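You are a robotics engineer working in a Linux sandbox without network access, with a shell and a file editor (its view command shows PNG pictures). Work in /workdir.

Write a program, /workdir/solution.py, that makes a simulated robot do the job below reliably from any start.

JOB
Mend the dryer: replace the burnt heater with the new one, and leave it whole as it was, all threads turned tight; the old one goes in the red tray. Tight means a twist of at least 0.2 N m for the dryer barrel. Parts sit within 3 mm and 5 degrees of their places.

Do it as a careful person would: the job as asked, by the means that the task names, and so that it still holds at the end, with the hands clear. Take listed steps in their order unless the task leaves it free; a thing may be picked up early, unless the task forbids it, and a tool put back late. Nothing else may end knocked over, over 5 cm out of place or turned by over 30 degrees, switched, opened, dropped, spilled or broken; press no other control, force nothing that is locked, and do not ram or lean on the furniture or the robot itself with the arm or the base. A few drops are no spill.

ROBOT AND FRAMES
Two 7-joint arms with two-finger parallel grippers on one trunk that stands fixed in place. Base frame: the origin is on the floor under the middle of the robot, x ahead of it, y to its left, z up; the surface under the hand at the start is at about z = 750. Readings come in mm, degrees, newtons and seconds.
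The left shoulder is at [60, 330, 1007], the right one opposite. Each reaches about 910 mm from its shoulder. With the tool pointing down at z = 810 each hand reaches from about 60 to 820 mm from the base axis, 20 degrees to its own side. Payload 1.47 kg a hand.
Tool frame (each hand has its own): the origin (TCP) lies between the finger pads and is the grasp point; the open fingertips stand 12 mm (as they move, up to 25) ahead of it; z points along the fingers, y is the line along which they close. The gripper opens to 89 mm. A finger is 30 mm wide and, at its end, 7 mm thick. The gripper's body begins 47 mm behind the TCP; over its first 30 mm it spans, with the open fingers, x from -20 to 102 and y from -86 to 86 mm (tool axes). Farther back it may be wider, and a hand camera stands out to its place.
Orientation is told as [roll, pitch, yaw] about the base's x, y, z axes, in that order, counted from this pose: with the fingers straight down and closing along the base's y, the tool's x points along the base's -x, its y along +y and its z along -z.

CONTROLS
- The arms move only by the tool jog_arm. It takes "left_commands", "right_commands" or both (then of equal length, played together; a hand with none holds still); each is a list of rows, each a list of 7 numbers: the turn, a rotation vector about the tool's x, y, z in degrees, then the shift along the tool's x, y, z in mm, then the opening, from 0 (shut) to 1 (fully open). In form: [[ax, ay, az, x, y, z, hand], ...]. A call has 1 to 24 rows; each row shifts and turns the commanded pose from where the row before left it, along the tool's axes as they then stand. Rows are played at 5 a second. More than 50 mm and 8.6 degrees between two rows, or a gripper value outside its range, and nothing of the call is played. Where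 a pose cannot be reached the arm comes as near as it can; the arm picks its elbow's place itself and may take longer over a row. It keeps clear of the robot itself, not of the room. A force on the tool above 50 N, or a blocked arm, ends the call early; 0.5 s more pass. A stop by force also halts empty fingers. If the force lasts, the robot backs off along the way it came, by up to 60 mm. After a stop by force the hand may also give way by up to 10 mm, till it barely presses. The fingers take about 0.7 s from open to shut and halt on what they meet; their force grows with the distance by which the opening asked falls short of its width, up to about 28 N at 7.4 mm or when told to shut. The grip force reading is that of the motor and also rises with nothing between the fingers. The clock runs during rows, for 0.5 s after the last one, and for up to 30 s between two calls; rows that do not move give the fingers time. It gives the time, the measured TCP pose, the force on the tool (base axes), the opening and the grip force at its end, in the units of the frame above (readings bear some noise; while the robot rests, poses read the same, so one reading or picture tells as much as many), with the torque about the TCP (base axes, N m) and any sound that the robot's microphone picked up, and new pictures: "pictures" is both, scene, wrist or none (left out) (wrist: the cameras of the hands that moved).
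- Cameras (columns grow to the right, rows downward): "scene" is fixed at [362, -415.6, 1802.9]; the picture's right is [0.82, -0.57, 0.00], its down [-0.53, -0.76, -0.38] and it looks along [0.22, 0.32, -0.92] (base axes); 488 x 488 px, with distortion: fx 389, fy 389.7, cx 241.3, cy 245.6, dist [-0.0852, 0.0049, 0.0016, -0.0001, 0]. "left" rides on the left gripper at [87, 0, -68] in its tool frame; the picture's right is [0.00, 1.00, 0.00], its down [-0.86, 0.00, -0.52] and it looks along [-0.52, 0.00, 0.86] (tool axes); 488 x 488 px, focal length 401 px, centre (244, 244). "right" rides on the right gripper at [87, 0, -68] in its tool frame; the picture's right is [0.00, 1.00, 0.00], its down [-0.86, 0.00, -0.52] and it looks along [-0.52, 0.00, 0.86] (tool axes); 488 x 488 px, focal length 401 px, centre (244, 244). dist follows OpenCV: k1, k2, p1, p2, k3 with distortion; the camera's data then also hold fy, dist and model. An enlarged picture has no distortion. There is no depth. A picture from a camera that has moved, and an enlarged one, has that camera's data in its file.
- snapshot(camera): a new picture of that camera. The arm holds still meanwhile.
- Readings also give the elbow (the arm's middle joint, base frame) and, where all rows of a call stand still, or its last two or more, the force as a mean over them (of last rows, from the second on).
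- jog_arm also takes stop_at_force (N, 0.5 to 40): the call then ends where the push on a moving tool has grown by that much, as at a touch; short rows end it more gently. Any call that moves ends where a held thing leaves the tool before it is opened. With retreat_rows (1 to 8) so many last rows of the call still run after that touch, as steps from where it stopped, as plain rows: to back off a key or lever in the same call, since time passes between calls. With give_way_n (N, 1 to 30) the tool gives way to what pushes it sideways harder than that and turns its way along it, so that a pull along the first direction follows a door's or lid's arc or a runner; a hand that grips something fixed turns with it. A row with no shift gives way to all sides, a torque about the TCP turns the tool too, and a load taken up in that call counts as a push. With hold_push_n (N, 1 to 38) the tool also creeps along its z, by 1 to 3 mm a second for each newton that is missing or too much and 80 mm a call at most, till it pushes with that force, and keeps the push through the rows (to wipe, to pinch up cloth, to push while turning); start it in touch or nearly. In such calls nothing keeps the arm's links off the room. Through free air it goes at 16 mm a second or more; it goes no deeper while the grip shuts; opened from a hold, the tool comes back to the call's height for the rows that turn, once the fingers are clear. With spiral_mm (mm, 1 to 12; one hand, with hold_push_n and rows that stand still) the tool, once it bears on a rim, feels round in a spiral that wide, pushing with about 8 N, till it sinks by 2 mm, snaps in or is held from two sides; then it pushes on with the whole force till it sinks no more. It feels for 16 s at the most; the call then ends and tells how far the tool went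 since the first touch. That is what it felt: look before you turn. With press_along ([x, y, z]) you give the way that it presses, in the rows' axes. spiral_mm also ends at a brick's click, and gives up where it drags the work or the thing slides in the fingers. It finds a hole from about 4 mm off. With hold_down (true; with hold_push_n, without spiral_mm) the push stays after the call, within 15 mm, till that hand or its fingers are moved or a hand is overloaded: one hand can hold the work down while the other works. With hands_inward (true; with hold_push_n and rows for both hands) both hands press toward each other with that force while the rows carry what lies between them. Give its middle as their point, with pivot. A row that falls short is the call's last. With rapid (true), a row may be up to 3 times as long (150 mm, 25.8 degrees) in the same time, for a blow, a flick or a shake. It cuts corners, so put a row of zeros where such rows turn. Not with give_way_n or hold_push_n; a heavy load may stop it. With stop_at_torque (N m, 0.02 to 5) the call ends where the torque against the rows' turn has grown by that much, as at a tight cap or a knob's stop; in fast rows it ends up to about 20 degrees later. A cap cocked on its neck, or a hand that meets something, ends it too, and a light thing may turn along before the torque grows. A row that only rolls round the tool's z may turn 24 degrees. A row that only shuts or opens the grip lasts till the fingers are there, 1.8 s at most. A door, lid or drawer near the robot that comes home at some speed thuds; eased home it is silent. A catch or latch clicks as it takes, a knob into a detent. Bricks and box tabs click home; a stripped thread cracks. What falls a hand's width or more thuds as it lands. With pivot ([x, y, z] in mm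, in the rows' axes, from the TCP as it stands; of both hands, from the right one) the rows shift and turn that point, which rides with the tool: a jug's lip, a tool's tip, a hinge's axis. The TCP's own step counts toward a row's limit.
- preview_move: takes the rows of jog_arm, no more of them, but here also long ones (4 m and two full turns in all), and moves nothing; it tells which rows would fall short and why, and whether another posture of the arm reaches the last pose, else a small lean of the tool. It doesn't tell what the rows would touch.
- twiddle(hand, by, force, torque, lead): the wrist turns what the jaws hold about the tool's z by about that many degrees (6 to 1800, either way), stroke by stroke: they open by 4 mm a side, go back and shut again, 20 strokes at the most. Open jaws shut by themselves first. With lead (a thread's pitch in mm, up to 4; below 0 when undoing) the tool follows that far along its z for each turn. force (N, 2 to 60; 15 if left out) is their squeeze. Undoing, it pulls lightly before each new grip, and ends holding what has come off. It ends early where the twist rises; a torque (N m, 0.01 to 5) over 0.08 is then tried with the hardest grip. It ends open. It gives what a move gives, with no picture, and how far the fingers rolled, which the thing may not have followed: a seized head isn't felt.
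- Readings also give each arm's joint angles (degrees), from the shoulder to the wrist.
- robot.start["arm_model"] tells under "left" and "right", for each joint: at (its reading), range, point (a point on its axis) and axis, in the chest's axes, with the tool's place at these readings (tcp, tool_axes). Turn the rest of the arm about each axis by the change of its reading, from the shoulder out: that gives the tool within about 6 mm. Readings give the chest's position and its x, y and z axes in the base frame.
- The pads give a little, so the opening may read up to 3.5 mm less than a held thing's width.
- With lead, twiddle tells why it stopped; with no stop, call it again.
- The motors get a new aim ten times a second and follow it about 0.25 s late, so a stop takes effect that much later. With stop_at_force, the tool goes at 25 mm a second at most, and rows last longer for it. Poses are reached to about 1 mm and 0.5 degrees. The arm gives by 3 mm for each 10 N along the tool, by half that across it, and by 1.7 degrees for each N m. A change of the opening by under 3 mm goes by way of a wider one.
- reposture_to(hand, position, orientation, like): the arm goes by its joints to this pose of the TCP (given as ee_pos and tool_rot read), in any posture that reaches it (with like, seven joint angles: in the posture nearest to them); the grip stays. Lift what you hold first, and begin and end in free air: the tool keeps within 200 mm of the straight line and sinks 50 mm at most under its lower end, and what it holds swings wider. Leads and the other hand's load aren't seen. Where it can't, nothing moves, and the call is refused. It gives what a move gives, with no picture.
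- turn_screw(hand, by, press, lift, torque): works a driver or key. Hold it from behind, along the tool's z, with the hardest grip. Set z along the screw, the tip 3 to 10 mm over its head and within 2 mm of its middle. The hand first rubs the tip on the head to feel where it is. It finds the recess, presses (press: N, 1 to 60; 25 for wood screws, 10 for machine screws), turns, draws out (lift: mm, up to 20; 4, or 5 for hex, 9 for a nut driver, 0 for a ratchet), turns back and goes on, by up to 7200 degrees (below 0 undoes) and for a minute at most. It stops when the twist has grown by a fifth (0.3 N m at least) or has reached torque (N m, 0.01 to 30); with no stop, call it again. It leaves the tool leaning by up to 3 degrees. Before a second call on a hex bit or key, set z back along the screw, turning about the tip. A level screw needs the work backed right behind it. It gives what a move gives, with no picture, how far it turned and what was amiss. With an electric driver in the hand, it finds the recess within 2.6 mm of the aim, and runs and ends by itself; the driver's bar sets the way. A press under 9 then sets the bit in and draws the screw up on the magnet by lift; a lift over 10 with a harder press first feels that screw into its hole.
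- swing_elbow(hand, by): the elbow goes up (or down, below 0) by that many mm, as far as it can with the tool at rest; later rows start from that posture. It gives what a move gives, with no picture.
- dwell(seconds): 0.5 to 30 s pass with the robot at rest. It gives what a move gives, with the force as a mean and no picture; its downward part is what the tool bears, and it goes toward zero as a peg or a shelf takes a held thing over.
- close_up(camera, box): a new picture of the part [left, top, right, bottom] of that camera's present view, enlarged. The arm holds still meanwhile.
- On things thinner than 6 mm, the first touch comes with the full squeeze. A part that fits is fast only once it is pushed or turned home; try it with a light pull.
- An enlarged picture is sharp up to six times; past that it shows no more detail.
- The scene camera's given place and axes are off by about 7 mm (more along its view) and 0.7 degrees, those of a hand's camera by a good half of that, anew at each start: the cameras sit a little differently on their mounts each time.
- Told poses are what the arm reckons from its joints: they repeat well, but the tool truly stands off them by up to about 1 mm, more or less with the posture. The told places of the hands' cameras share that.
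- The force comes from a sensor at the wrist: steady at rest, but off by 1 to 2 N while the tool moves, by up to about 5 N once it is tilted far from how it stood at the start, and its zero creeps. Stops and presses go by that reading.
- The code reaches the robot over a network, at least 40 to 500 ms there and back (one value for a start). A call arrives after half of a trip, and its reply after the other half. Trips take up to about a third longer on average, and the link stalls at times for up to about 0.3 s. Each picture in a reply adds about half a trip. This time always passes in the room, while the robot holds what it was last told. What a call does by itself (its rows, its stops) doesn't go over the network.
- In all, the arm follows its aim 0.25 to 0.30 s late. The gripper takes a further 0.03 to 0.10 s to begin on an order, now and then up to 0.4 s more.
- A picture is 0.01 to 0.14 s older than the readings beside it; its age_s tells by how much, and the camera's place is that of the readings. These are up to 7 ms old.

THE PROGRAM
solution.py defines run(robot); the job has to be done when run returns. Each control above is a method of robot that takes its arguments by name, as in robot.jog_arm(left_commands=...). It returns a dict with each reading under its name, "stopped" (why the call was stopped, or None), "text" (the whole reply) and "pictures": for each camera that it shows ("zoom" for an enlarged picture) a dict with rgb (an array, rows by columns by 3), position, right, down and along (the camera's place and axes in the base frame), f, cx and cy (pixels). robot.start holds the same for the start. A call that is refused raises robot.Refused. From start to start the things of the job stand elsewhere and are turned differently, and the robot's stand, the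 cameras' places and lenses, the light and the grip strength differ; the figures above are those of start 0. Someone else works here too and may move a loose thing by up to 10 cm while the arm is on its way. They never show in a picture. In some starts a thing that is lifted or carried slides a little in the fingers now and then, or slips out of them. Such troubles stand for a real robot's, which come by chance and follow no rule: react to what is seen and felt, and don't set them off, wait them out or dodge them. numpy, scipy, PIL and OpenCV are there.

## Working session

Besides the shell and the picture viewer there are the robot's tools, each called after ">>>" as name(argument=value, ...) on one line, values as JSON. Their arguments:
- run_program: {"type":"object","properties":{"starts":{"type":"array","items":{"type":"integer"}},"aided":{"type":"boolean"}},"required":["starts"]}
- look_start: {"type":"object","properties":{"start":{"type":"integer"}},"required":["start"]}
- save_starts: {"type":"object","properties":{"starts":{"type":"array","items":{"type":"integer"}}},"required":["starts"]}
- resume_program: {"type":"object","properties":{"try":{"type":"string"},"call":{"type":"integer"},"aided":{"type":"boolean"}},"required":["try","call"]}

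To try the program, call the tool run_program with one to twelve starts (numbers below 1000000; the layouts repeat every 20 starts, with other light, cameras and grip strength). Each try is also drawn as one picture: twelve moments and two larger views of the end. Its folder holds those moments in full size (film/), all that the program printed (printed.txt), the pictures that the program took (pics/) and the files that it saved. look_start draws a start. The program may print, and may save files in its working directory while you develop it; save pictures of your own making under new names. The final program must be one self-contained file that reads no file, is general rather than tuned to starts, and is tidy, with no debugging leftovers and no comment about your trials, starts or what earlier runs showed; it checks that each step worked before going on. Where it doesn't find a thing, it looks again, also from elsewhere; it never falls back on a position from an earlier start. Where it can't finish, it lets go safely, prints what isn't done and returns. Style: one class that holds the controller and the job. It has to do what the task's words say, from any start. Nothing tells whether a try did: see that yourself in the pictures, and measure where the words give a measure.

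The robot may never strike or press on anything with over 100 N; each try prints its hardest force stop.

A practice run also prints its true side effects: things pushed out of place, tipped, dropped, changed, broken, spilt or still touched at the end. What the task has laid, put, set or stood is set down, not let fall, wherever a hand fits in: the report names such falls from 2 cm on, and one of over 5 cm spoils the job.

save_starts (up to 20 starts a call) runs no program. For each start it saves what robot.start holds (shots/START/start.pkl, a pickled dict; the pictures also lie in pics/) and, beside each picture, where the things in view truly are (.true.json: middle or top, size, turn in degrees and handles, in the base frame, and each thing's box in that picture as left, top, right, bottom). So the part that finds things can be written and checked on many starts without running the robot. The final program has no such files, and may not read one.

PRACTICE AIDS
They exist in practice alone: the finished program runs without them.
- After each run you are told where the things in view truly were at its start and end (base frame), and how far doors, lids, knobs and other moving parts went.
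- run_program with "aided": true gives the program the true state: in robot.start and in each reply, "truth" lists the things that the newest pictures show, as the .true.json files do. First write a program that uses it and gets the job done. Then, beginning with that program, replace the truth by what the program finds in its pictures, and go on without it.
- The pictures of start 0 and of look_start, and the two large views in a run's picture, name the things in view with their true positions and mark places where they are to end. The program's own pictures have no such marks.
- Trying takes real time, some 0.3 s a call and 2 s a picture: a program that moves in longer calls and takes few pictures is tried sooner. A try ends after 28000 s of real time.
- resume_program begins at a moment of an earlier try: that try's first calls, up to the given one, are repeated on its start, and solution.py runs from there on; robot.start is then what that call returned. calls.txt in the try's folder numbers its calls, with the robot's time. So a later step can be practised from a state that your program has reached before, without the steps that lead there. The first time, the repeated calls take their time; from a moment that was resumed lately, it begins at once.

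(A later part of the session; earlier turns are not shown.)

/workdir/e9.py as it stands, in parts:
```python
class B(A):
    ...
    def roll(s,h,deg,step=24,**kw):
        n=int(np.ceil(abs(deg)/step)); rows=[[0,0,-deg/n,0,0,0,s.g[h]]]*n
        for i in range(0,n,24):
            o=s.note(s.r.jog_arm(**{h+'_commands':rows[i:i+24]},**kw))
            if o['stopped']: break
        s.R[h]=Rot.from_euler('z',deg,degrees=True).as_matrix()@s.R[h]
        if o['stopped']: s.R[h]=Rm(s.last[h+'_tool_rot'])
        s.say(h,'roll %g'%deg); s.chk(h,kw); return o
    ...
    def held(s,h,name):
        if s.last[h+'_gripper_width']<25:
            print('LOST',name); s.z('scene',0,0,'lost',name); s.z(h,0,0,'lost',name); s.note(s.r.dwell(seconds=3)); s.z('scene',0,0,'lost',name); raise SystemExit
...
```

View /workdir/v.png

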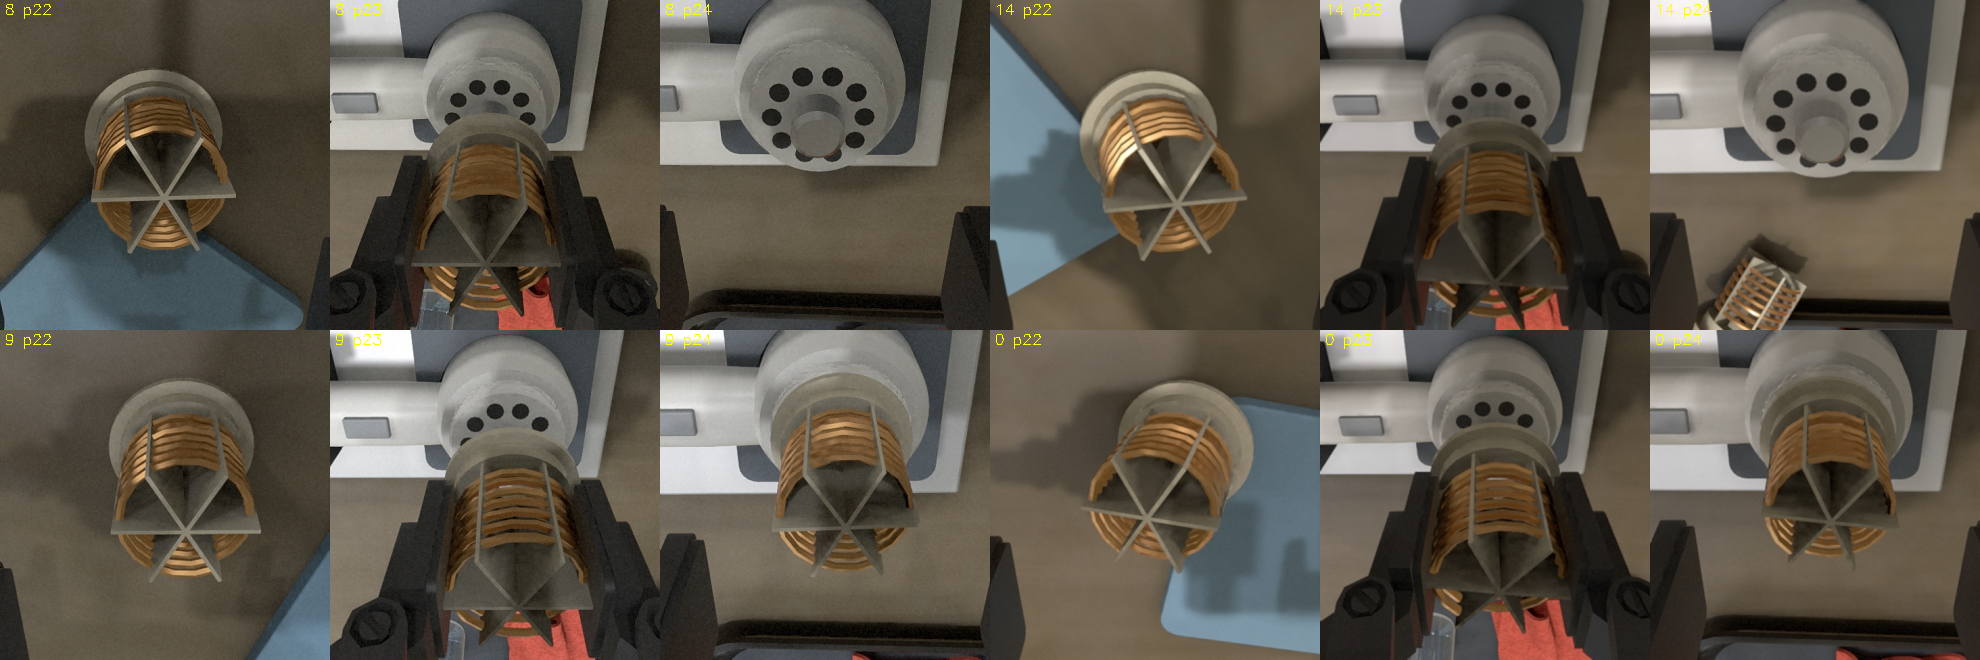

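```bash
cd /workdir; for s in 2 12 7 3 9 11; do echo == $s; awk '/p25_r/,0' runs/012_start$s/log.txt | cut -c1-150 | grep -E 'rel|down|spiral|NOTS|\[.[a-z]' | grep -v nozzle | sed 's/yaw -[89][0-9].0 //'; done
```

```text
== 2
       heat shield [394.0, -261.0, 777.0] tilt 0 rel [ -0.2  -0.3 -73.1]
       front grille [394.0, -261.0, 807.0] tilt 0 rel [ -0.2  -0.3 -43.1]
       new heater [480.0, -36.0, 838.0] yaw 32.0 tilt 0 rel [ -0.4   0.6 -79.4]
       heat shield [482.0, -37.0, 901.0] tilt 0 rel [  1.6  -0.4 -16.4]
       front grille [481.0, -37.0, 931.0] tilt 0 rel [ 0.6 -0.4 13.6]
down t 202.3 [480.5, -36.1, 872.5] [-0.1, 0.3, 0.1] F [-0.2, 0.4, 0.4] Mz 0.01 w 47.2 27.7 J7 -104.5 STOP
       new heater [480.0, -35.0, 838.0] yaw 32.0 tilt 0 rel [  0.9   1.9 -76.5]
       heat shield [479.0, -35.0, 844.0] tilt 0 rel [ -0.1   1.9 -70.5]
       front grille [479.0, -35.0, 874.0] tilt 0 rel [ -0.1   1.9 -40.5]
   pic p28_r_barrel
       dryer barrel [394.0, -381.0, 795.0] tilt 0 rel [  -0.5   -0.2 -105.8]
   pic p29_r_hoverbarrel
       front grille [479.0, -35.0, 874.0] tilt 0 rel [  0.1   1.2 -95.9]
       dryer barrel [480.0, -37.0, 938.0] tilt 0 rel [  1.1  -0.8 -31.9]
down t 231.4 [479.7, -35.8, 893.2] [0.0, 0.0, 0.0] F [0.3, -0.4, 0.4] Mz 0.0 w 56.8 28.0 J7 -107.0 STOP
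       dryer barrel [481.0, -37.0, 862.0] tilt 0 rel [  1.3  -1.2 -31.2]
NOTSEATED 893.2
spiral t 236.0 [479.4, -35.4, 886.6] [0.1, 0.0, 0.0] F [-0.5, 0.6, 0.6] Mz -0.02 w 56.8 27.7 J7 -106.8 STOP
     ['the right tool went since the first touch: [-0.5, 0.5, -6.6]']
   pic p31_r_spiral
       new heater [481.0, -36.0, 838.0] yaw 31.0 tilt 0 rel [  1.6  -0.6 -48.6]
       front grille [481.0, -37.0, 874.0] tilt 0 rel [  1.6  -1.6 -12.6]
       dryer barrel [480.0, -36.0, 855.0] tilt 0 rel [  0.6  -0.6 -31.6]
== 12
       heat shield [346.0, -110.0, 777.0] tilt 0 rel [  0.5  -0.2 -73.3]
       front grille [346.0, -110.0, 807.0] tilt 0 rel [  0.5  -0.2 -43.3]
       new heater [430.0, 116.0, 838.0] yaw -150.0 tilt 0 rel [ -2.3   0.6 -79.1]
       heat shield [432.0, 115.0, 901.0] tilt 0 rel [ -0.3  -0.4 -16.1]
       front grille [432.0, 115.0, 931.0] tilt 0 rel [-0.3 -0.4 13.9]
down t 156.7 [432.1, 116.3, 860.2] [-0.2, 0.3, -0.4] F [0.0, -0.4, 0.2] Mz 0.01 w 47.1 27.4 J7 -121.4 STOP
       new heater [430.0, 115.0, 838.0] yaw -150.0 tilt 0 rel [  0.8  -0.9 -77. ]
       heat shield [431.0, 116.0, 844.0] tilt 0 rel [  1.8   0.1 -71. ]
       front grille [431.0, 116.0, 874.0] tilt 0 rel [  1.8   0.1 -41. ]
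   pic p28_r_barrel
       dryer barrel [345.0, -231.0, 795.0] tilt 0 rel [   0.6   -0.4 -104.6]
   pic p29_r_hoverbarrel
       front grille [431.0, 116.0, 874.0] tilt 0 rel [ -0.6   0.6 -96.1]
       dryer barrel [433.0, 115.0, 940.0] tilt 0 rel [  1.4  -0.4 -30.1]
down t 175.4 [431.4, 115.4, 946.3] [0.2, 0.2, 0.1] F [-0.2, 0.1, -0.4] Mz 0.0 w 56.8 28.1 J7 -123.5 STOP
       dryer barrel [432.0, 116.0, 916.0] tilt 1 rel [  0.6   0.6 -30.3]
NOTSEATED 946.3
spiral t 196.4 [428.8, 115.3, 885.4] [0.3, 0.1, -0.7] F [-1.9, 0.5, 6.3] Mz -0.03 w 56.8 28.2 J7 -121.0 
     ['the right tool went since the first touch: [-2.0, -0.6, -0.4]']
   pic p31_r_spiral
       new heater [429.0, 115.0, 838.0] yaw -150.0 tilt 0 rel [  0.2  -0.3 -47.4]
       front grille [430.0, 115.0, 874.0] tilt 0 rel [  1.2  -0.3 -11.4]
       dryer barrel [430.0, 115.0, 855.0] tilt 0 rel [  1.2  -0.3 -30.4]
== 7
       heat shield [446.0, -261.0, 777.0] tilt 0 rel [  1.2  -0.6 -73.9]
       front grille [446.0, -261.0, 807.0] tilt 0 rel [  1.2  -0.6 -43.9]
       new heater [530.0, -36.0, 838.0] yaw 149.0 tilt 0 rel [ -0.2   0.2 -80.6]
       heat shield [531.0, -37.0, 903.0] tilt 0 rel [  0.8  -0.8 -15.6]
       front grille [531.0, -37.0, 933.0] tilt 0 rel [ 0.8 -0.8 14.4]
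down t 162.9 [530.9, -36.3, 872.0] [0.2, 0.3, -0.1] F [0.1, -0.1, 0.5] Mz 0.02 w 47.2 27.7 J7 -168.9 STOP
       new heater [530.0, -36.0, 838.0] yaw 150.0 tilt 0 rel [  1.2  -0.1 -77. ]
       heat shield [530.0, -36.0, 844.0] tilt 0 rel [  1.2  -0.1 -71. ]
       front grille [530.0, -36.0, 874.0] tilt 0 rel [  1.2  -0.1 -41. ]
   pic p28_r_barrel
       dryer barrel [444.0, -382.0, 795.0] tilt 0 rel [ 1.000e-01 -2.100e+00 -1.061e+02]
   pic p29_r_hoverbarrel
       front grille [530.0, -36.0, 874.0] tilt 0 rel [  0.5  -0.3 -95.3]
       dryer barrel [532.0, -37.0, 938.0] tilt 0 rel [  2.5  -1.3 -31.3]
down t 182.4 [530.5, -35.5, 948.7] [-0.1, 0.0, 0.0] F [0.2, -0.3, -0.1] Mz 0.01 w 56.8 27.7 J7 -163.4 STOP
       dryer barrel [533.0, -37.0, 917.0] tilt 0 rel [  2.5  -1.5 -31.7]
NOTSEATED 948.7
spiral t 191.1 [529.4, -38.4, 893.4] [1.6, -0.9, 0.0] F [0.3, 0.6, -0.3] Mz 0.0 w 56.8 28.0 J7 -165.8 STOP
     ['the right tool went since the first touch: [-1.1, -2.7, -55.1]']
   pic p31_r_spiral
       new heater [531.0, -36.0, 838.0] yaw 153.0 tilt 0 rel [  1.6   2.4 -55.4]
       front grille [532.0, -38.0, 874.0] tilt 1 rel [  2.6   0.4 -19.4]
       dryer barrel [532.0, -39.0, 861.0] tilt 3 rel [  2.6  -0.6 -32.4]
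== 3
       heat shield [493.0, -262.0, 777.0] tilt 0 rel [ -2.   -2.3 -73.2]
       front grille [493.0, -262.0, 807.0] tilt 0 rel [ -2.   -2.3 -43.2]
       new heater [580.0, -36.0, 838.0] yaw 88.0 tilt 0 rel [ -1.8   0.5 -80.6]
       heat shield [582.0, -37.0, 903.0] tilt 0 rel [  0.2  -0.5 -15.6]
       front grille [583.0, -37.0, 932.0] tilt 0 rel [ 1.2 -0.5 13.4]
down t 153.3 [581.1, -35.3, 872.5] [0.1, 0.2, -0.3] F [-0.4, 0.5, 0.5] Mz 0.01 w 47.2 28.2 J7 -127.5 STOP
       new heater [580.0, -35.0, 838.0] yaw 87.0 tilt 0 rel [ -0.3   1.4 -77. ]
       heat shield [579.0, -34.0, 844.0] tilt 0 rel [ -1.3   2.4 -71. ]
       front grille [579.0, -34.0, 874.0] tilt 0 rel [ -1.3   2.4 -41. ]
   pic p28_r_barrel
       dryer barrel [495.0, -381.0, 795.0] tilt 0 rel [  -0.8   -1.2 -105.5]
   pic p29_r_hoverbarrel
       front grille [579.0, -34.0, 874.0] tilt 0 rel [ -0.4   0.6 -95.9]
       dryer barrel [580.0, -36.0, 939.0] tilt 0 rel [  0.6  -1.4 -30.9]
down t 170.9 [580.0, -34.1, 958.1] [-0.1, -0.2, 0.0] F [-0.1, -0.1, 0.6] Mz 0.02 w 56.9 27.7 J7 -129.8 STOP
       dryer barrel [581.0, -35.0, 927.0] tilt 0 rel [  1.   -0.9 -31.1]
NOTSEATED 958.1
spiral t 177.7 [580.8, -31.4, 946.5] [-1.1, 0.4, 0.1] F [0.1, -0.1, -0.5] Mz 0.0 w 56.9 27.2 J7 -128.8 STOP
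     ['the right tool went since the first touch: [0.4, 3.4, -11.5]']
   pic p31_r_spiral
       new heater [580.0, -35.0, 838.0] yaw 87.0 tilt 0 rel [  -0.8   -3.6 -108.5]
       front grille [580.0, -34.0, 874.0] tilt 0 rel [ -0.8  -2.6 -72.5]
       dryer barrel [581.0, -33.0, 915.0] tilt 2 rel [  0.2  -1.6 -31.5]
== 9
       heat shield [494.0, -210.0, 777.0] tilt 0 rel [ -0.6  -0.9 -73.5]
       front grille [494.0, -210.0, 807.0] tilt 0 rel [ -0.6  -0.9 -43.5]
       new heater [579.0, 15.0, 838.0] yaw 32.0 tilt 0 rel [  1.2  -0.2 -80.2]
       heat shield [579.0, 16.0, 903.0] tilt 0 rel [  1.2   0.8 -15.2]
       front grille [579.0, 16.0, 933.0] tilt 0 rel [ 1.2  0.8 14.8]
down t 156.2 [578.5, 15.2, 859.3] [0.1, 0.0, 0.1] F [-0.5, -0.1, 0.9] Mz 0.0 w 47.2 27.3 J7 -122.3 STOP
       new heater [579.0, 15.0, 838.0] yaw 32.0 tilt 0 rel [  0.5  -0.4 -77.1]
       heat shield [580.0, 16.0, 844.0] tilt 0 rel [  1.5   0.6 -71.1]
       front grille [580.0, 15.0, 874.0] tilt 0 rel [  1.5  -0.4 -41.1]
   pic p28_r_barrel
       dryer barrel [495.0, -331.0, 795.0] tilt 0 rel [   0.3   -1.  -105.6]
   pic p29_r_hoverbarrel
       front grille [589.0, 65.0, 875.0] tilt 32 rel [  8.1  50.1 -95.3]
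       dryer barrel [579.0, 14.0, 923.0] tilt 3 rel [ -1.9  -0.9 -47.3]
down t 174.7 [580.1, 14.9, 938.5] [0.0, 0.0, 0.1] F [-0.6, -0.5, 1.2] Mz 0.01 w 57.0 27.5 J7 -123.5 STOP
       dryer barrel [579.0, 14.0, 891.0] tilt 3 rel [ -1.1  -0.9 -47.5]
NOTSEATED 938.5
spiral t 180.6 [577.5, 13.3, 929.5] [-1.2, 0.1, -0.2] F [-0.6, -0.7, 0.2] Mz 0.0 w 57.0 28.0 J7 -122.5 STOP
     ['the right tool went since the first touch: [-2.7, -1.5, -8.8]']
   pic p31_r_spiral
       new heater [607.0, 55.0, 835.0] yaw 0.0 tilt 42 rel [ 29.5  41.7 -94.5]
       front grille [621.0, 76.0, 861.0] yaw -111.0 tilt 42 rel [ 43.5  62.7 -68.5]
       dryer barrel [576.0, 11.0, 882.0] tilt 4 rel [ -1.5  -2.3 -47.5]
== 11
       heat shield [395.0, -210.0, 777.0] tilt 0 rel [  0.6  -0.7 -72.7]
       front grille [395.0, -210.0, 807.0] tilt 0 rel [  0.6  -0.7 -42.7]
       new heater [479.0, 14.0, 838.0] yaw 90.0 tilt 0 rel [  0.1  -0.1 -80.1]
       heat shield [479.0, 14.0, 903.0] tilt 0 rel [  0.1  -0.1 -15.1]
       front grille [479.0, 14.0, 932.0] tilt 0 rel [ 0.1 -0.1 13.9]
down t 188.2 [479.5, 14.5, 859.3] [0.0, -0.2, 0.0] F [0.0, -0.3, 0.7] Mz -0.01 w 47.2 27.9 J7 -139.1 STOP
       new heater [480.0, 14.0, 838.0] yaw 90.0 tilt 0 rel [  1.2  -0.4 -77.2]
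       heat shield [480.0, 15.0, 844.0] tilt 0 rel [  1.2   0.6 -71.2]
       front grille [480.0, 15.0, 874.0] tilt 0 rel [  1.2   0.6 -41.2]
   pic p28_r_barrel
       dryer barrel [395.0, -331.0, 795.0] tilt 0 rel [  -0.6   -1.5 -105.7]
   pic p29_r_hoverbarrel
       front grille [480.0, 15.0, 874.0] tilt 0 rel [  0.   -0.1 -96.1]
       dryer barrel [481.0, 15.0, 938.0] tilt 0 rel [  1.   -0.1 -32.1]
down t 212.1 [480.1, 15.2, 948.8] [-0.1, 0.1, 0.1] F [0.2, 0.0, -0.1] Mz -0.01 w 56.7 28.0 J7 -139.3 STOP
       dryer barrel [481.0, 15.0, 917.0] tilt 1 rel [  0.9  -0.2 -31.8]
NOTSEATED 948.8
spiral t 224.7 [482.1, 13.9, 888.1] [0.3, -0.3, 0.5] F [-1.1, 0.0, 1.1] Mz -0.02 w 56.7 27.8 J7 -139.4 STOP
     ['the right tool went since the first touch: [1.9, -1.6, -60.6]']
   pic p31_r_spiral
       new heater [481.0, 14.0, 838.0] yaw 90.0 tilt 0 rel [ -1.1   0.1 -50.1]
       front grille [483.0, 13.0, 874.0] tilt 1 rel [  0.9  -0.9 -14.1]
       dryer barrel [482.0, 14.0, 856.0] tilt 3 rel [ -0.1   0.1 -32.1]
```

```bash
cd /workdir; python - <<'E'
import pickle,glob,numpy as np
for d in sorted(glob.glob('runs/01[12]_start*'),key=lambda s:int(s.split('start')[1])):
    out=[]
    for n,t in (('heldbarrel','dryer barrel'),('lifted','heat shield'),('lifted','burnt heater'),('heldshield','heat shield'),('heldold','burnt heater'),('r_tray','burnt heater'),('heldnew','new heater'),('hovershield','heat shield'),('hoverbarrel','dryer barrel')):
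        f=glob.glob(f'{d}/p*{n}.pkl')
        if not f: out.append('   --   '); continue
        pic,T,o=pickle.load(open(f[0],'rb')); h='left' if '_l_' in f[0] else 'right'
        r=np.array(T[t]['centre'])-o[h+'_ee_pos']
        out.append('%5.1f/%-2d'%(r[2],T[t]['tilt']))
    print(d[5:].ljust(12),' '.join(out))
E
grep -n -E "p28|p29" -A4 runs/012_start9/log.txt | cut -c1-170; awk '/p28_r/,/p29_r/' runs/012_start9/log.txt | cut -c1-170
```

```text
012_start0   -30.8/0  -14.9/0  -26.9/2  -14.5/0  -15.7/1  -15.0/1  -12.2/1  -16.0/0  -31.3/0 
011_start1   -31.5/0  -15.4/0  -29.4/0  -15.5/0  -15.0/1  -15.5/0  -15.1/1  -15.3/0  -32.1/0 
012_start2   -31.9/0  -15.6/0  -29.6/0  -15.7/0  -15.1/0  -15.2/0  -15.1/0  -16.4/0  -31.9/0 
012_start3   -32.3/0  -16.2/0  -24.2/4  -19.3/1  -15.5/0  -15.3/0  -14.8/0  -15.6/0  -30.9/0 
012_start4   -30.2/0  -16.5/0  -30.5/0  -15.9/0  -14.9/0  -15.2/0  -14.9/0  -16.1/0  -31.5/0 
011_start5   -31.6/0  -15.5/0  -21.5/0  -14.9/0  -14.6/0  -14.8/0  -14.9/0  -14.7/0  -30.1/0 
012_start6   -31.4/0  -14.9/0  -28.9/0  -15.0/0  -14.8/0  -14.9/0  -15.3/0  -15.4/0  -31.1/0 
012_start7   -32.4/0  -14.8/0  -29.8/0  -16.1/0  -15.7/0  -15.4/0  -16.2/0  -15.6/0  -31.3/0 
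012_start8   -31.4/0  -16.9/0  -30.9/0  -16.9/0  -15.7/0  -16.0/0  -14.7/13 -16.1/0     --   
012_start9   -31.2/0  -16.9/0  -30.9/0  -17.0/0  -15.2/0  -15.3/0  -15.2/0  -15.2/0  -47.3/3 
011_start10  -30.1/0  -16.3/0  -31.3/0  -16.4/0  -15.3/0  -15.0/0  -15.1/0  -16.0/0  -32.4/0 
012_start11  -30.3/0  -15.6/0  -29.6/0  -15.5/0  -15.9/0  -16.3/0  -15.4/0  -15.1/0  -32.1/0 
012_start12  -30.5/0  -15.7/0  -29.7/0  -16.4/0  -15.8/0  -16.2/0  -15.0/0  -16.1/0  -30.1/0 
012_start13  -31.5/0  -16.1/0  -31.1/0  -16.5/0  -16.1/0  -16.0/0  -15.5/0  -15.5/0  -31.4/0 
012_start14  -31.6/0  -16.4/0  -30.4/0  -15.7/0  -15.1/0  -15.8/0  -11.9/8  -14.8/0     --   
011_start16  -43.3/2  -17.1/0  -31.1/0  -17.6/0  -14.9/0  -15.0/0  -15.5/0  -14.6/0  -30.7/0 
144:   pic p28_r_barrel
145-       dryer barrel [495.0, -331.0, 795.0] yaw -89.0 tilt 0 rel [   0.3   -1.  -105.6]
146-       dryer nozzle [495.0, -331.0, 849.0] yaw -89.0 tilt 0 rel [  0.3  -1.  -51.6]
147-move t 162.9 [494.9, -330.8, 900.5] [0.1, 0.0, 0.1] F [-0.7, 0.2, 0.0] Mz 0.0 w 88.9 0.1 J7 -151.4 
148-move t 164.7 [494.9, -330.9, 826.3] [0.1, 0.0, 0.1] F [-0.4, 0.0, 0.2] Mz 0.0 w 88.9 0.1 J7 -147.5 
--
152:   pic p29_r_hoverbarrel
153-       front grille [589.0, 65.0, 875.0] yaw -85.0 tilt 32 rel [  8.1  50.1 -95.3]
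154-       dryer barrel [579.0, 14.0, 923.0] yaw -88.0 tilt 3 rel [ -1.9  -0.9 -47.3]
155-       dryer nozzle [581.0, 16.0, 977.0] yaw -88.0 tilt 3 rel [0.1 1.1 6.7]
156-down t 174.7 [580.1, 14.9, 938.5] [0.0, 0.0, 0.1] F [-0.6, -0.5, 1.2] Mz 0.01 w 57.0 27.5 J7 -123.5 STOP
   pic p28_r_barrel
       dryer barrel [495.0, -331.0, 795.0] yaw -89.0 tilt 0 rel [   0.3   -1.  -105.6]
       dryer nozzle [495.0, -331.0, 849.0] yaw -89.0 tilt 0 rel [  0.3  -1.  -51.6]
move t 162.9 [494.9, -330.8, 900.5] [0.1, 0.0, 0.1] F [-0.7, 0.2, 0.0] Mz 0.0 w 88.9 0.1 J7 -151.4 
move t 164.7 [494.9, -330.9, 826.3] [0.1, 0.0, 0.1] F [-0.4, 0.0, 0.2] Mz 0.0 w 88.9 0.1 J7 -147.5 
grip t 166.4 [494.9, -330.8, 826.4] [0.0, 0.0, 0.1] F [-0.5, 0.2, 0.3] Mz 0.0 w 56.7 28.0 J7 -147.5 
move t 168.6 [494.1, -330.9, 970.3] [0.1, 0.0, 0.1] F [-0.6, 0.0, -0.5] Mz 0.0 w 57.0 27.6 J7 -153.2 
move t 172.0 [580.9, 14.9, 970.3] [0.0, 0.0, 0.1] F [-0.6, -0.8, 0.5] Mz 0.01 w 57.0 27.3 J7 -125.0 
   pic p29_r_hoverbarrel
```

```bash
cd /workdir; python - <<'E'
import pickle,glob,numpy as np,json
for d in sorted(glob.glob('runs/01[12]_start*'),key=lambda s:int(s.split('start')[1])):
    fs=sorted(glob.glob(f'{d}/p*.pkl')); out=[]
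    prev={}
    for f in fs:
        pic,T,o=pickle.load(open(f,'rb'))
        k=int(f.split('/p')[-1][:2])
        for n,t in T.items():
            c=np.array(t['centre'])
            ok = n in('red tray','heater board','dryer jig') or (n=='new heater' and k<=22) or (n=='heat shield' and 16<=k<=25) or (n=='dryer barrel' and 12<=k<=28)
            if ok and n in prev and np.linalg.norm(c-prev[n][0])>4 and prev[n][1]>= {'heat shield':16,'dryer barrel':12}.get(n,0) and prev[n][0][2]<800: out.append((k,n,c-prev[n][0]))
            prev[n]=(c,k)
    T0=pickle.load(open(fs[19],'rb'))[1]['new heater']
    print(d,out,T0['tilt'],T0['centre'][2], np.round(np.array(T0['centre'][:2])-pickle.load(open(fs[1],'rb'))[1]['dryer nozzle']['centre'][:2]))
E
cat runs/012_start9/calls.txt | sed -n 100,121p | cut -c1-200; ls runs/012_start9/pics | head -5; cat runs/012_start9/pics/$(ls runs/012_start9/pics | grep json | sed -n 8p)
```

```text
runs/012_start0 [] 15 779.0 [ 27. 169.]
runs/011_start1 [] 0 782.0 [ 91. 231.]
runs/012_start2 [] 0 774.0 [-62. 121.]
runs/012_start3 [] 0 774.0 [106. 155.]
runs/012_start4 [] 0 782.0 [ 49. 273.]
runs/011_start5 [] 0 774.0 [-57. 160.]
runs/012_start6 [] 0 782.0 [107. 180.]
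runs/012_start7 [] 0 774.0 [-37. 141.]
runs/012_start8 [] 10 778.0 [ -1. 158.]
runs/012_start9 [] 0 774.0 [-58. 140.]
runs/011_start10 [] 17 780.0 [ 18. 167.]
runs/012_start11 [] 0 774.0 [ -2. 158.]
runs/012_start12 [] 0 774.0 [105. 359.]
runs/012_start13 [] 0 774.0 [144. 290.]
runs/012_start14 [] 12 778.0 [-15. 295.]
runs/011_start16 [] 0 782.0 [ 73. 286.]
100 144.4 s jog_arm
101 146.1 s jog_arm
102 148.1 s jog_arm
103 150.9 s jog_arm
104 151.0 s snapshot
105 156.2 s jog_arm
106 157.2 s jog_arm
107 158.4 s jog_arm
108 158.5 s close_up
109 160.9 s jog_arm
110 162.0 s jog_arm
111 162.0 s close_up
112 162.9 s jog_arm
113 164.7 s jog_arm
114 166.4 s jog_arm
115 168.6 s jog_arm
116 172.0 s jog_arm
117 172.1 s snapshot
118 174.7 s jog_arm
119 174.8 s snapshot
120 180.6 s jog_arm
121 180.6 s snapshot
000_left.json
000_left.png
000_right.json
000_right.png
000_scene.json
{"position": [622.9, 90.0, 1017.5], "right": [0.8685, -0.4958, 0.0019], "down": [-0.426, -0.7442, 0.5145], "along": [-0.2537, -0.4476, -0.8575], "f": 579.5, "cx": 245.4, "cy": 210.8, "age_s": 0.035}
```

```bash
cd /workdir; mkdir -p dev; cat > dev/vis.py <<'E'
import cv2
import numpy as np
from scipy.spatial.transform import Rotation
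from types import SimpleNamespace


# ---------------------------------------------------------------- geometry

def pose(position=(0, 0, 0), turn=(0, 0, 0)):
    """4 x 4 pose from a position (mm) and a rotation vector (degrees)."""
    matrix = np.eye(4)
    matrix[:3, :3] = Rotation.from_rotvec(turn, degrees=True).as_matrix()
    matrix[:3, 3] = position
    return matrix


def upright(position, yaw=0.0):
    return pose(position, (0, 0, yaw))


def shifted(matrix, by):
    return pose(by) @ matrix


def apply(matrix, points):
    return np.asarray(points, float) @ matrix[:3, :3].T + matrix[:3, 3]


def turn_of(matrix):
    return Rotation.from_matrix(matrix[:3, :3]).as_rotvec(degrees=True)


def yaw_of(matrix):
    return np.degrees(np.arctan2(matrix[1, 0] - matrix[0, 1], matrix[0, 0] + matrix[1, 1]))


def tilt_of(matrix):
    return np.degrees(np.arccos(np.clip(matrix[2, 2], -1, 1)))


def wrap(angle, period=360.0):
    return (angle + period / 2) % period - period / 2


def unit(vectors):
    return vectors / np.maximum(np.linalg.norm(vectors, axis=-1, keepdims=True), 1e-9)


def polar(radius, degrees, z):
    angle = np.radians(degrees)
    return np.stack(np.broadcast_arrays(radius * np.cos(angle), radius * np.sin(angle), z), -1)


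# ------------------------------------------------------------------ vision

def make_shape(name, profile=(), rings=(), edges=(), ridges=(), period=None, bare=()):
    """A thing as the cameras see it; z runs up its axis from its foot.

    profile: (r, z) of its outside as a solid of revolution; rings: (r, z) of
    circular edges; edges: straight edges; ridges: thin bright lines; period:
    the turn after which it looks the same (None if round); bare: profile
    segments that hide things but have no clean outline.
    """
    return SimpleNamespace(name=name, profile=np.array(profile, float).reshape(-1, 2), rings=rings,
                           edges=edges, ridges=ridges, period=period, bare=bare)


def make_view(picture, mount, tool, opening):
    """A hand camera's picture with all that is needed to project into it."""
    told = np.eye(4)
    axes = np.column_stack([picture["right"], picture["down"], picture["along"]])
    told[:3, :3] = Rotation.from_matrix(axes).as_matrix()
    told[:3, 3] = picture["position"]
    rgb = cv2.GaussianBlur(np.asarray(picture["rgb"], np.float32), (0, 0), 1.0)
    rgb *= 110.0 / max(np.percentile(rgb, 80), 20.0)
    return SimpleNamespace(rgb=rgb, told=told, camera=told @ mount, tool=tool, opening=opening, blockers=[],
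                           f=picture["f"], centre=np.array([picture["cx"], picture["cy"]]) - 0.5)


def project(view, points, camera=None):
    """Pixels and depths of base-frame points."""
    camera = view.camera if camera is None else camera
    local = (points - camera[:3, 3]) @ camera[:3, :3]
    depth = np.maximum(local[..., 2], 1.0)
    return view.centre + view.f * local[..., :2] / depth[..., None], depth


def onto_plane(view, pixels, z):
    """Where the rays through these pixels meet the level plane at height z."""
    flat = (np.asarray(pixels, float) - view.centre) / view.f
    rays = np.concatenate([flat, np.ones_like(flat[..., :1])], -1) @ view.camera[:3, :3].T
    return view.camera[:3, 3] + rays * ((z - view.camera[2, 3]) / rays[..., 2:])


def inside_solid(shape, points):
    if not len(shape.profile):
        return np.zeros(points.shape[:-1], bool)
    radius = np.interp(points[..., 2], shape.profile[:, 1], shape.profile[:, 0], left=0, right=0)
    return np.hypot(points[..., 0], points[..., 1]) < radius - 0.1


def in_sight(view, points, own=None):
    """Which points lie in the picture, not behind the fingers, a blocker or their own solid."""
    pixels, depth = project(view, points)
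    seen = (depth > 20) & np.all((pixels > 4) & (pixels < np.array(view.rgb.shape[1::-1]) - 5), -1)
    eye = view.camera[:3, 3]
    if own is not None:
        rays = points[:, None] + unit(eye - points)[:, None] * np.geomspace(1.0, 130.0, 30)[:, None]
        seen &= ~inside_solid(own[0], apply(np.linalg.inv(own[1]), rays)).any(1)
    reach = np.minimum(np.linalg.norm(points - eye, axis=1), 220.0)[:, None] * np.linspace(0.3, 1, 40)
    rays = eye + unit(points - eye)[:, None] * reach[..., None]
    for shape, where in view.blockers:
        seen &= ~inside_solid(shape, apply(np.linalg.inv(where), rays) * [0.95, 0.95, 1]).any(1)
    local = apply(np.linalg.inv(view.tool), rays)
    side = np.abs(local[..., 1]) - view.opening / 2
    tips = 14 + 13 * np.sqrt(max(0.0, 1 - (view.opening / 89) ** 2))
    finger = (np.abs(local[..., 0]) < 17) & (side > -1.5) & (side < 30) & (local[..., 2] < tips)
    return seen & ~finger.any(1)


def outline(view, shape, where, spacing):
    """Visible points of a shape's edges: places and tangents in its own frame, and a ridge flag."""
    eye = apply(np.linalg.inv(where), view.camera[:3, 3])
    lines = [(a, b, False) for a, b in shape.edges] + [(a, b, True) for a, b in shape.ridges]
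    for index, ((r0, z0), (r1, z1)) in enumerate(zip(shape.profile, shape.profile[1:])):
        if z1 - z0 > 2 and index not in shape.bare:
            cosine = (r0 + (r1 - r0) * (eye[2] - z0) / (z1 - z0)) / max(np.hypot(*eye[:2]), 1e-6)
            for side in (-1, 1) if abs(cosine) < 1 else ():
                angle = np.degrees(np.arctan2(eye[1], eye[0]) + side * np.arccos(cosine))
                lines.append((polar(r0, angle, z0), polar(r1, angle, z1), False))
    points, tangents, ridge = [], [], []
    for start, end, flag in lines:
        span = np.subtract(end, start)
        count = max(1, round(np.linalg.norm(span) / spacing))
        points.append(start + span * (np.arange(count)[:, None] + 0.5) / count)
        tangents.append(np.tile(unit(span), (count, 1)))
        ridge += [flag] * count
    for radius, z in shape.rings:
        angles = np.linspace(0, 360, round(2 * np.pi * radius / spacing), endpoint=False)
        points.append(polar(radius, angles, z))
        tangents.append(polar(1.0, angles + 90, 0.0))
        ridge += [False] * len(angles)
    points, tangents, ridge = np.concatenate(points), np.concatenate(tangents), np.array(ridge)
    seen = in_sight(view, apply(where, points), (shape, where))
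    return points[seen], tangents[seen], ridge[seen]


def image_lines(view, where, points, tangents):
    """Pixels, unit normals and pixels per mm of outline points."""
    pixels, depth = project(view, apply(where, points))
    along = unit(project(view, apply(where, points + 0.1 * tangents))[0] - pixels)
    return pixels, along[:, ::-1] * [1, -1], view.f / depth


def sample(image, pixels):
    grid = np.asarray(pixels, np.float32)
    return cv2.remap(image, grid[..., 0], grid[..., 1], cv2.INTER_LINEAR, borderMode=cv2.BORDER_REPLICATE)


def find_edges(view, pixels, normals, ridge, scale, reach):
    """For each point, the offset (px) along its normal of the likeliest edge, and that edge's strength."""
    sigma = np.maximum(reach * scale, 1.2)[:, None]
    half = int(min(2.5 * sigma.max(), 60)) + 6
    steps = np.arange(-half, half + 1, dtype=float)
    strip = pixels[:, None] + normals[:, None] * steps[:, None]
    sideways = (normals[:, ::-1] * [1, -1])[:, None] * 1.5
    colour = sum(sample(view.rgb, strip + k * sideways) for k in (-1, 0, 1)) / 3
    response = np.linalg.norm(np.gradient(colour, axis=1), axis=2)
    if ridge.any():
        blue = colour[ridge, :, 2]
        width = max(0.5 * np.median(scale), 0.7)
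        blue = cv2.GaussianBlur(blue, (2 * int(3 * width) + 1, 1), width)
        response[ridge] = np.maximum(-np.gradient(np.gradient(blue, axis=1), axis=1), 0) * 3 * width
    before, middle, after = response[:, :-2], response[:, 1:-1], response[:, 2:]
    strength = middle ** 2 / (middle ** 2 + 3.0 ** 2) * ((middle >= before) & (middle > after))
    merit = strength * middle ** 0.3 * np.exp(-0.5 * (steps[1:-1] / sigma) ** 2)
    best = np.arange(len(pixels)), merit.argmax(1)
    bend = np.minimum(before[best] - 2 * middle[best] + after[best], -1e-6)
    return steps[1:-1][best[1]] + np.clip(0.5 * (before[best] - after[best]) / bend, -1, 1), strength[best]


def moved(where, change, pivot=0.0):
    """The pose shifted by change[:3] and turned by change[3:] (base axes) about a point on its axis."""
    point = apply(where, (0, 0, pivot))
    return pose(point + change[:3], change[3:]) @ pose(-point) @ where


def fit(views, shape, where, freedom, reaches=(2.0, 1.5, 1.0, 0.6, 0.4, 0.3), mount=None):
    """Draw a shape's pose onto the edges in the views.

    freedom: how far each of x, y, z (mm) and the turns about them (degrees) may
    be off. With a mount, the camera's seat on the hand is fitted as well.
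    Returns pose, support (share of the outline that lies on edges) and mount.
    """
    spread = np.concatenate([freedom, [3, 3, 3, 0.4, 0.4, 0.4] if mount is not None else np.zeros(6)])
    free = np.flatnonzero(spread)
    state = np.zeros(12)

    def camera(view, values):
        return view.camera if mount is None else view.told @ mount @ pose(values[6:9], values[9:])

    for reach in reaches:
        now, matches = moved(where, state[:6]), []
        for view in views:
            seen = SimpleNamespace(**{**vars(view), "camera": camera(view, state)})
            points, tangents, ridge = outline(seen, shape, now, 1.5)
            if len(points):
                pixels, normals, scale = image_lines(seen, now, points, tangents)
                offset, strength = find_edges(seen, pixels, normals, ridge, scale, reach)
                matches.append((view, points, pixels + normals * offset[:, None], normals, scale, strength))
        if sum(len(match[1]) for match in matches) < 20:
            return SimpleNamespace(pose=where, support=0.0, mount=mount)

        def misses(values):
            at = moved(where, values[:6])
            return np.concatenate([((project(view, apply(at, points), camera(view, values))[0] - edge) * normals).sum(1) / scale
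                                   for view, points, edge, normals, scale, _ in matches])

        strength = np.concatenate([match[5] for match in matches])
        pixel = 1 / np.concatenate([match[4] for match in matches])
        for _ in range(3):
            miss = misses(state)
            slope = np.column_stack([(misses(state + 0.01 * np.eye(12)[k]) - miss) / 0.01 for k in free])
            weight = 6.0 * strength / (1 + (miss / np.maximum(0.7 * reach, 0.5 * pixel)) ** 2) ** 2
            prior = 1 / spread[free] ** 2
            state[free] -= np.linalg.solve(slope.T @ (slope * weight[:, None]) + np.diag(prior),
                                           slope.T @ (weight * miss) + prior * state[free])
    support = np.mean(strength * (np.abs(misses(state)) < np.maximum(0.4, pixel)))
    return SimpleNamespace(pose=moved(where, state[:6]), support=float(support), miss=misses(state), matches=matches,
                           mount=None if mount is None else mount @ pose(state[6:9], state[9:]))
E
cat > dev/dt.py <<'E'
import pickle,glob,sys,cv2,numpy as np
sys.path.insert(0,'/workdir/dev')
from vis import *
from scipy.spatial.transform import Rotation as Rot
R0=np.diag([-1.,1.,-1.])
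def toolpose(o,h):
    T=np.eye(4); T[:3,:3]=Rot.from_euler('xyz',o[h+'_tool_rot'],degrees=True).as_matrix()@R0; T[:3,3]=o[h+'_ee_pos']; return T
RUNS=sorted(glob.glob('/workdir/runs/01[12]_start*'),key=lambda s:int(s.split('start')[1]))
def load(d,n,mount=np.eye(4)):
    f=glob.glob(f'{d}/{n}*.pkl')
    if not f: return None,None
    f=sorted(f)[0]
    pic,T,o=pickle.load(open(f,'rb')); h='left' if '_l_' in f else 'right'
    v=make_view(pic,mount[h] if isinstance(mount,dict) else mount,toolpose(o,h),o[h+'_gripper_width']); v.raw=pic['rgb']; v.h=h
    return v,T
def draw(v,items,S=1,gamma=.75,text='',sp=1.5):
    im=np.ascontiguousarray((255*(np.clip(v.rgb/200,0,1))**gamma).astype(np.uint8)[...,::-1]) if not hasattr(v,'raw') else np.ascontiguousarray((255*(v.raw/255.)**gamma).astype(np.uint8)[...,::-1])
    im=cv2.resize(im,None,fx=S,fy=S,interpolation=cv2.INTER_CUBIC if S>=1 else cv2.INTER_AREA)
    for shape,where in items:
        p,t,r=outline(v,shape,where,sp)
        if not len(p): continue
        uv=project(v,apply(where,p))[0]
        for (a,b),k in zip((uv+.5)*S-.5,r): cv2.circle(im,(int(round(a*16)),int(round(b*16))),10,(255,0,255) if k else (0,255,0),-1,cv2.LINE_AA,4)
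    cv2.putText(im,text,(4,14),0,.5,(0,255,255),1)
    return im
def sheet(I,cols,f='/workdir/v.png'):
    I=list(I)
    while len(I)%cols: I.append(np.zeros_like(I[0]))
    cv2.imwrite(f,np.vstack([np.hstack(I[i:i+cols]) for i in range(0,len(I),cols)]))
np.set_printoptions(precision=2,suppress=True,linewidth=170)
E
cat > dev/t1.py <<'E'
from dt import *
B=make_shape('barrel',[(28,0),(28,82),(28,94),(22.5,116)],[(28,82),(22.5,116),(19,116)])
d=RUNS[5]
V=[load(d,'p%02d'%k) for k in (7,8,9,10)]
T=V[0][1]; V=[v for v,_ in V]
W=upright([*T['dryer nozzle']['centre'][:2],804])
sheet([draw(v,[(B,W)]) for v in V],4)
print(pickle.load(open(d+'/p07_r_cal.pkl','rb'))[0].keys())
for s in range(20):
    st=pickle.load(open(f'/workdir/shots/{s}/start.pkl','rb')); print([ (round(st['pictures'][h]['f']),'dist' in st['pictures'][h]) for h in('left','right')],end=' ')
for n in ('dryer barrel','dryer nozzle','front grille','heat shield','new heater','red tray'): print(n,load(d,'p27')[1][n]['size'])
E
cd dev; python t1.py
```

```text
dict_keys(['position', 'right', 'down', 'along', 'f', 'cx', 'cy', 'age_s', 'rgb'])
[(401, False), (401, False)] [(401, False), (401, False)] [(401, False), (401, False)] [(401, False), (401, False)] [(401, False), (401, False)] [(401, False), (401, False)] [(401, False), (401, False)] [(401, False), (401, False)] [(401, False), (401, False)] [(401, False), (401, False)] [(401, False), (401, False)] [(401, False), (401, False)] [(401, False), (401, False)] [(401, False), (401, False)] [(401, False), (401, False)] [(401, False), (401, False)] [(401, False), (401, False)] [(401, False), (401, False)] [(401, False), (401, False)] [(401, False), (401, False)] dryer barrel [57.0, 56.0, 90.0]
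dryer nozzle [56.0, 55.0, 34.0]
front grille [47.0, 47.0, 16.0]
heat shield [47.0, 47.0, 55.0]
new heater [47.0, 45.0, 48.0]
red tray [140.0, 110.0, 30.0]
```

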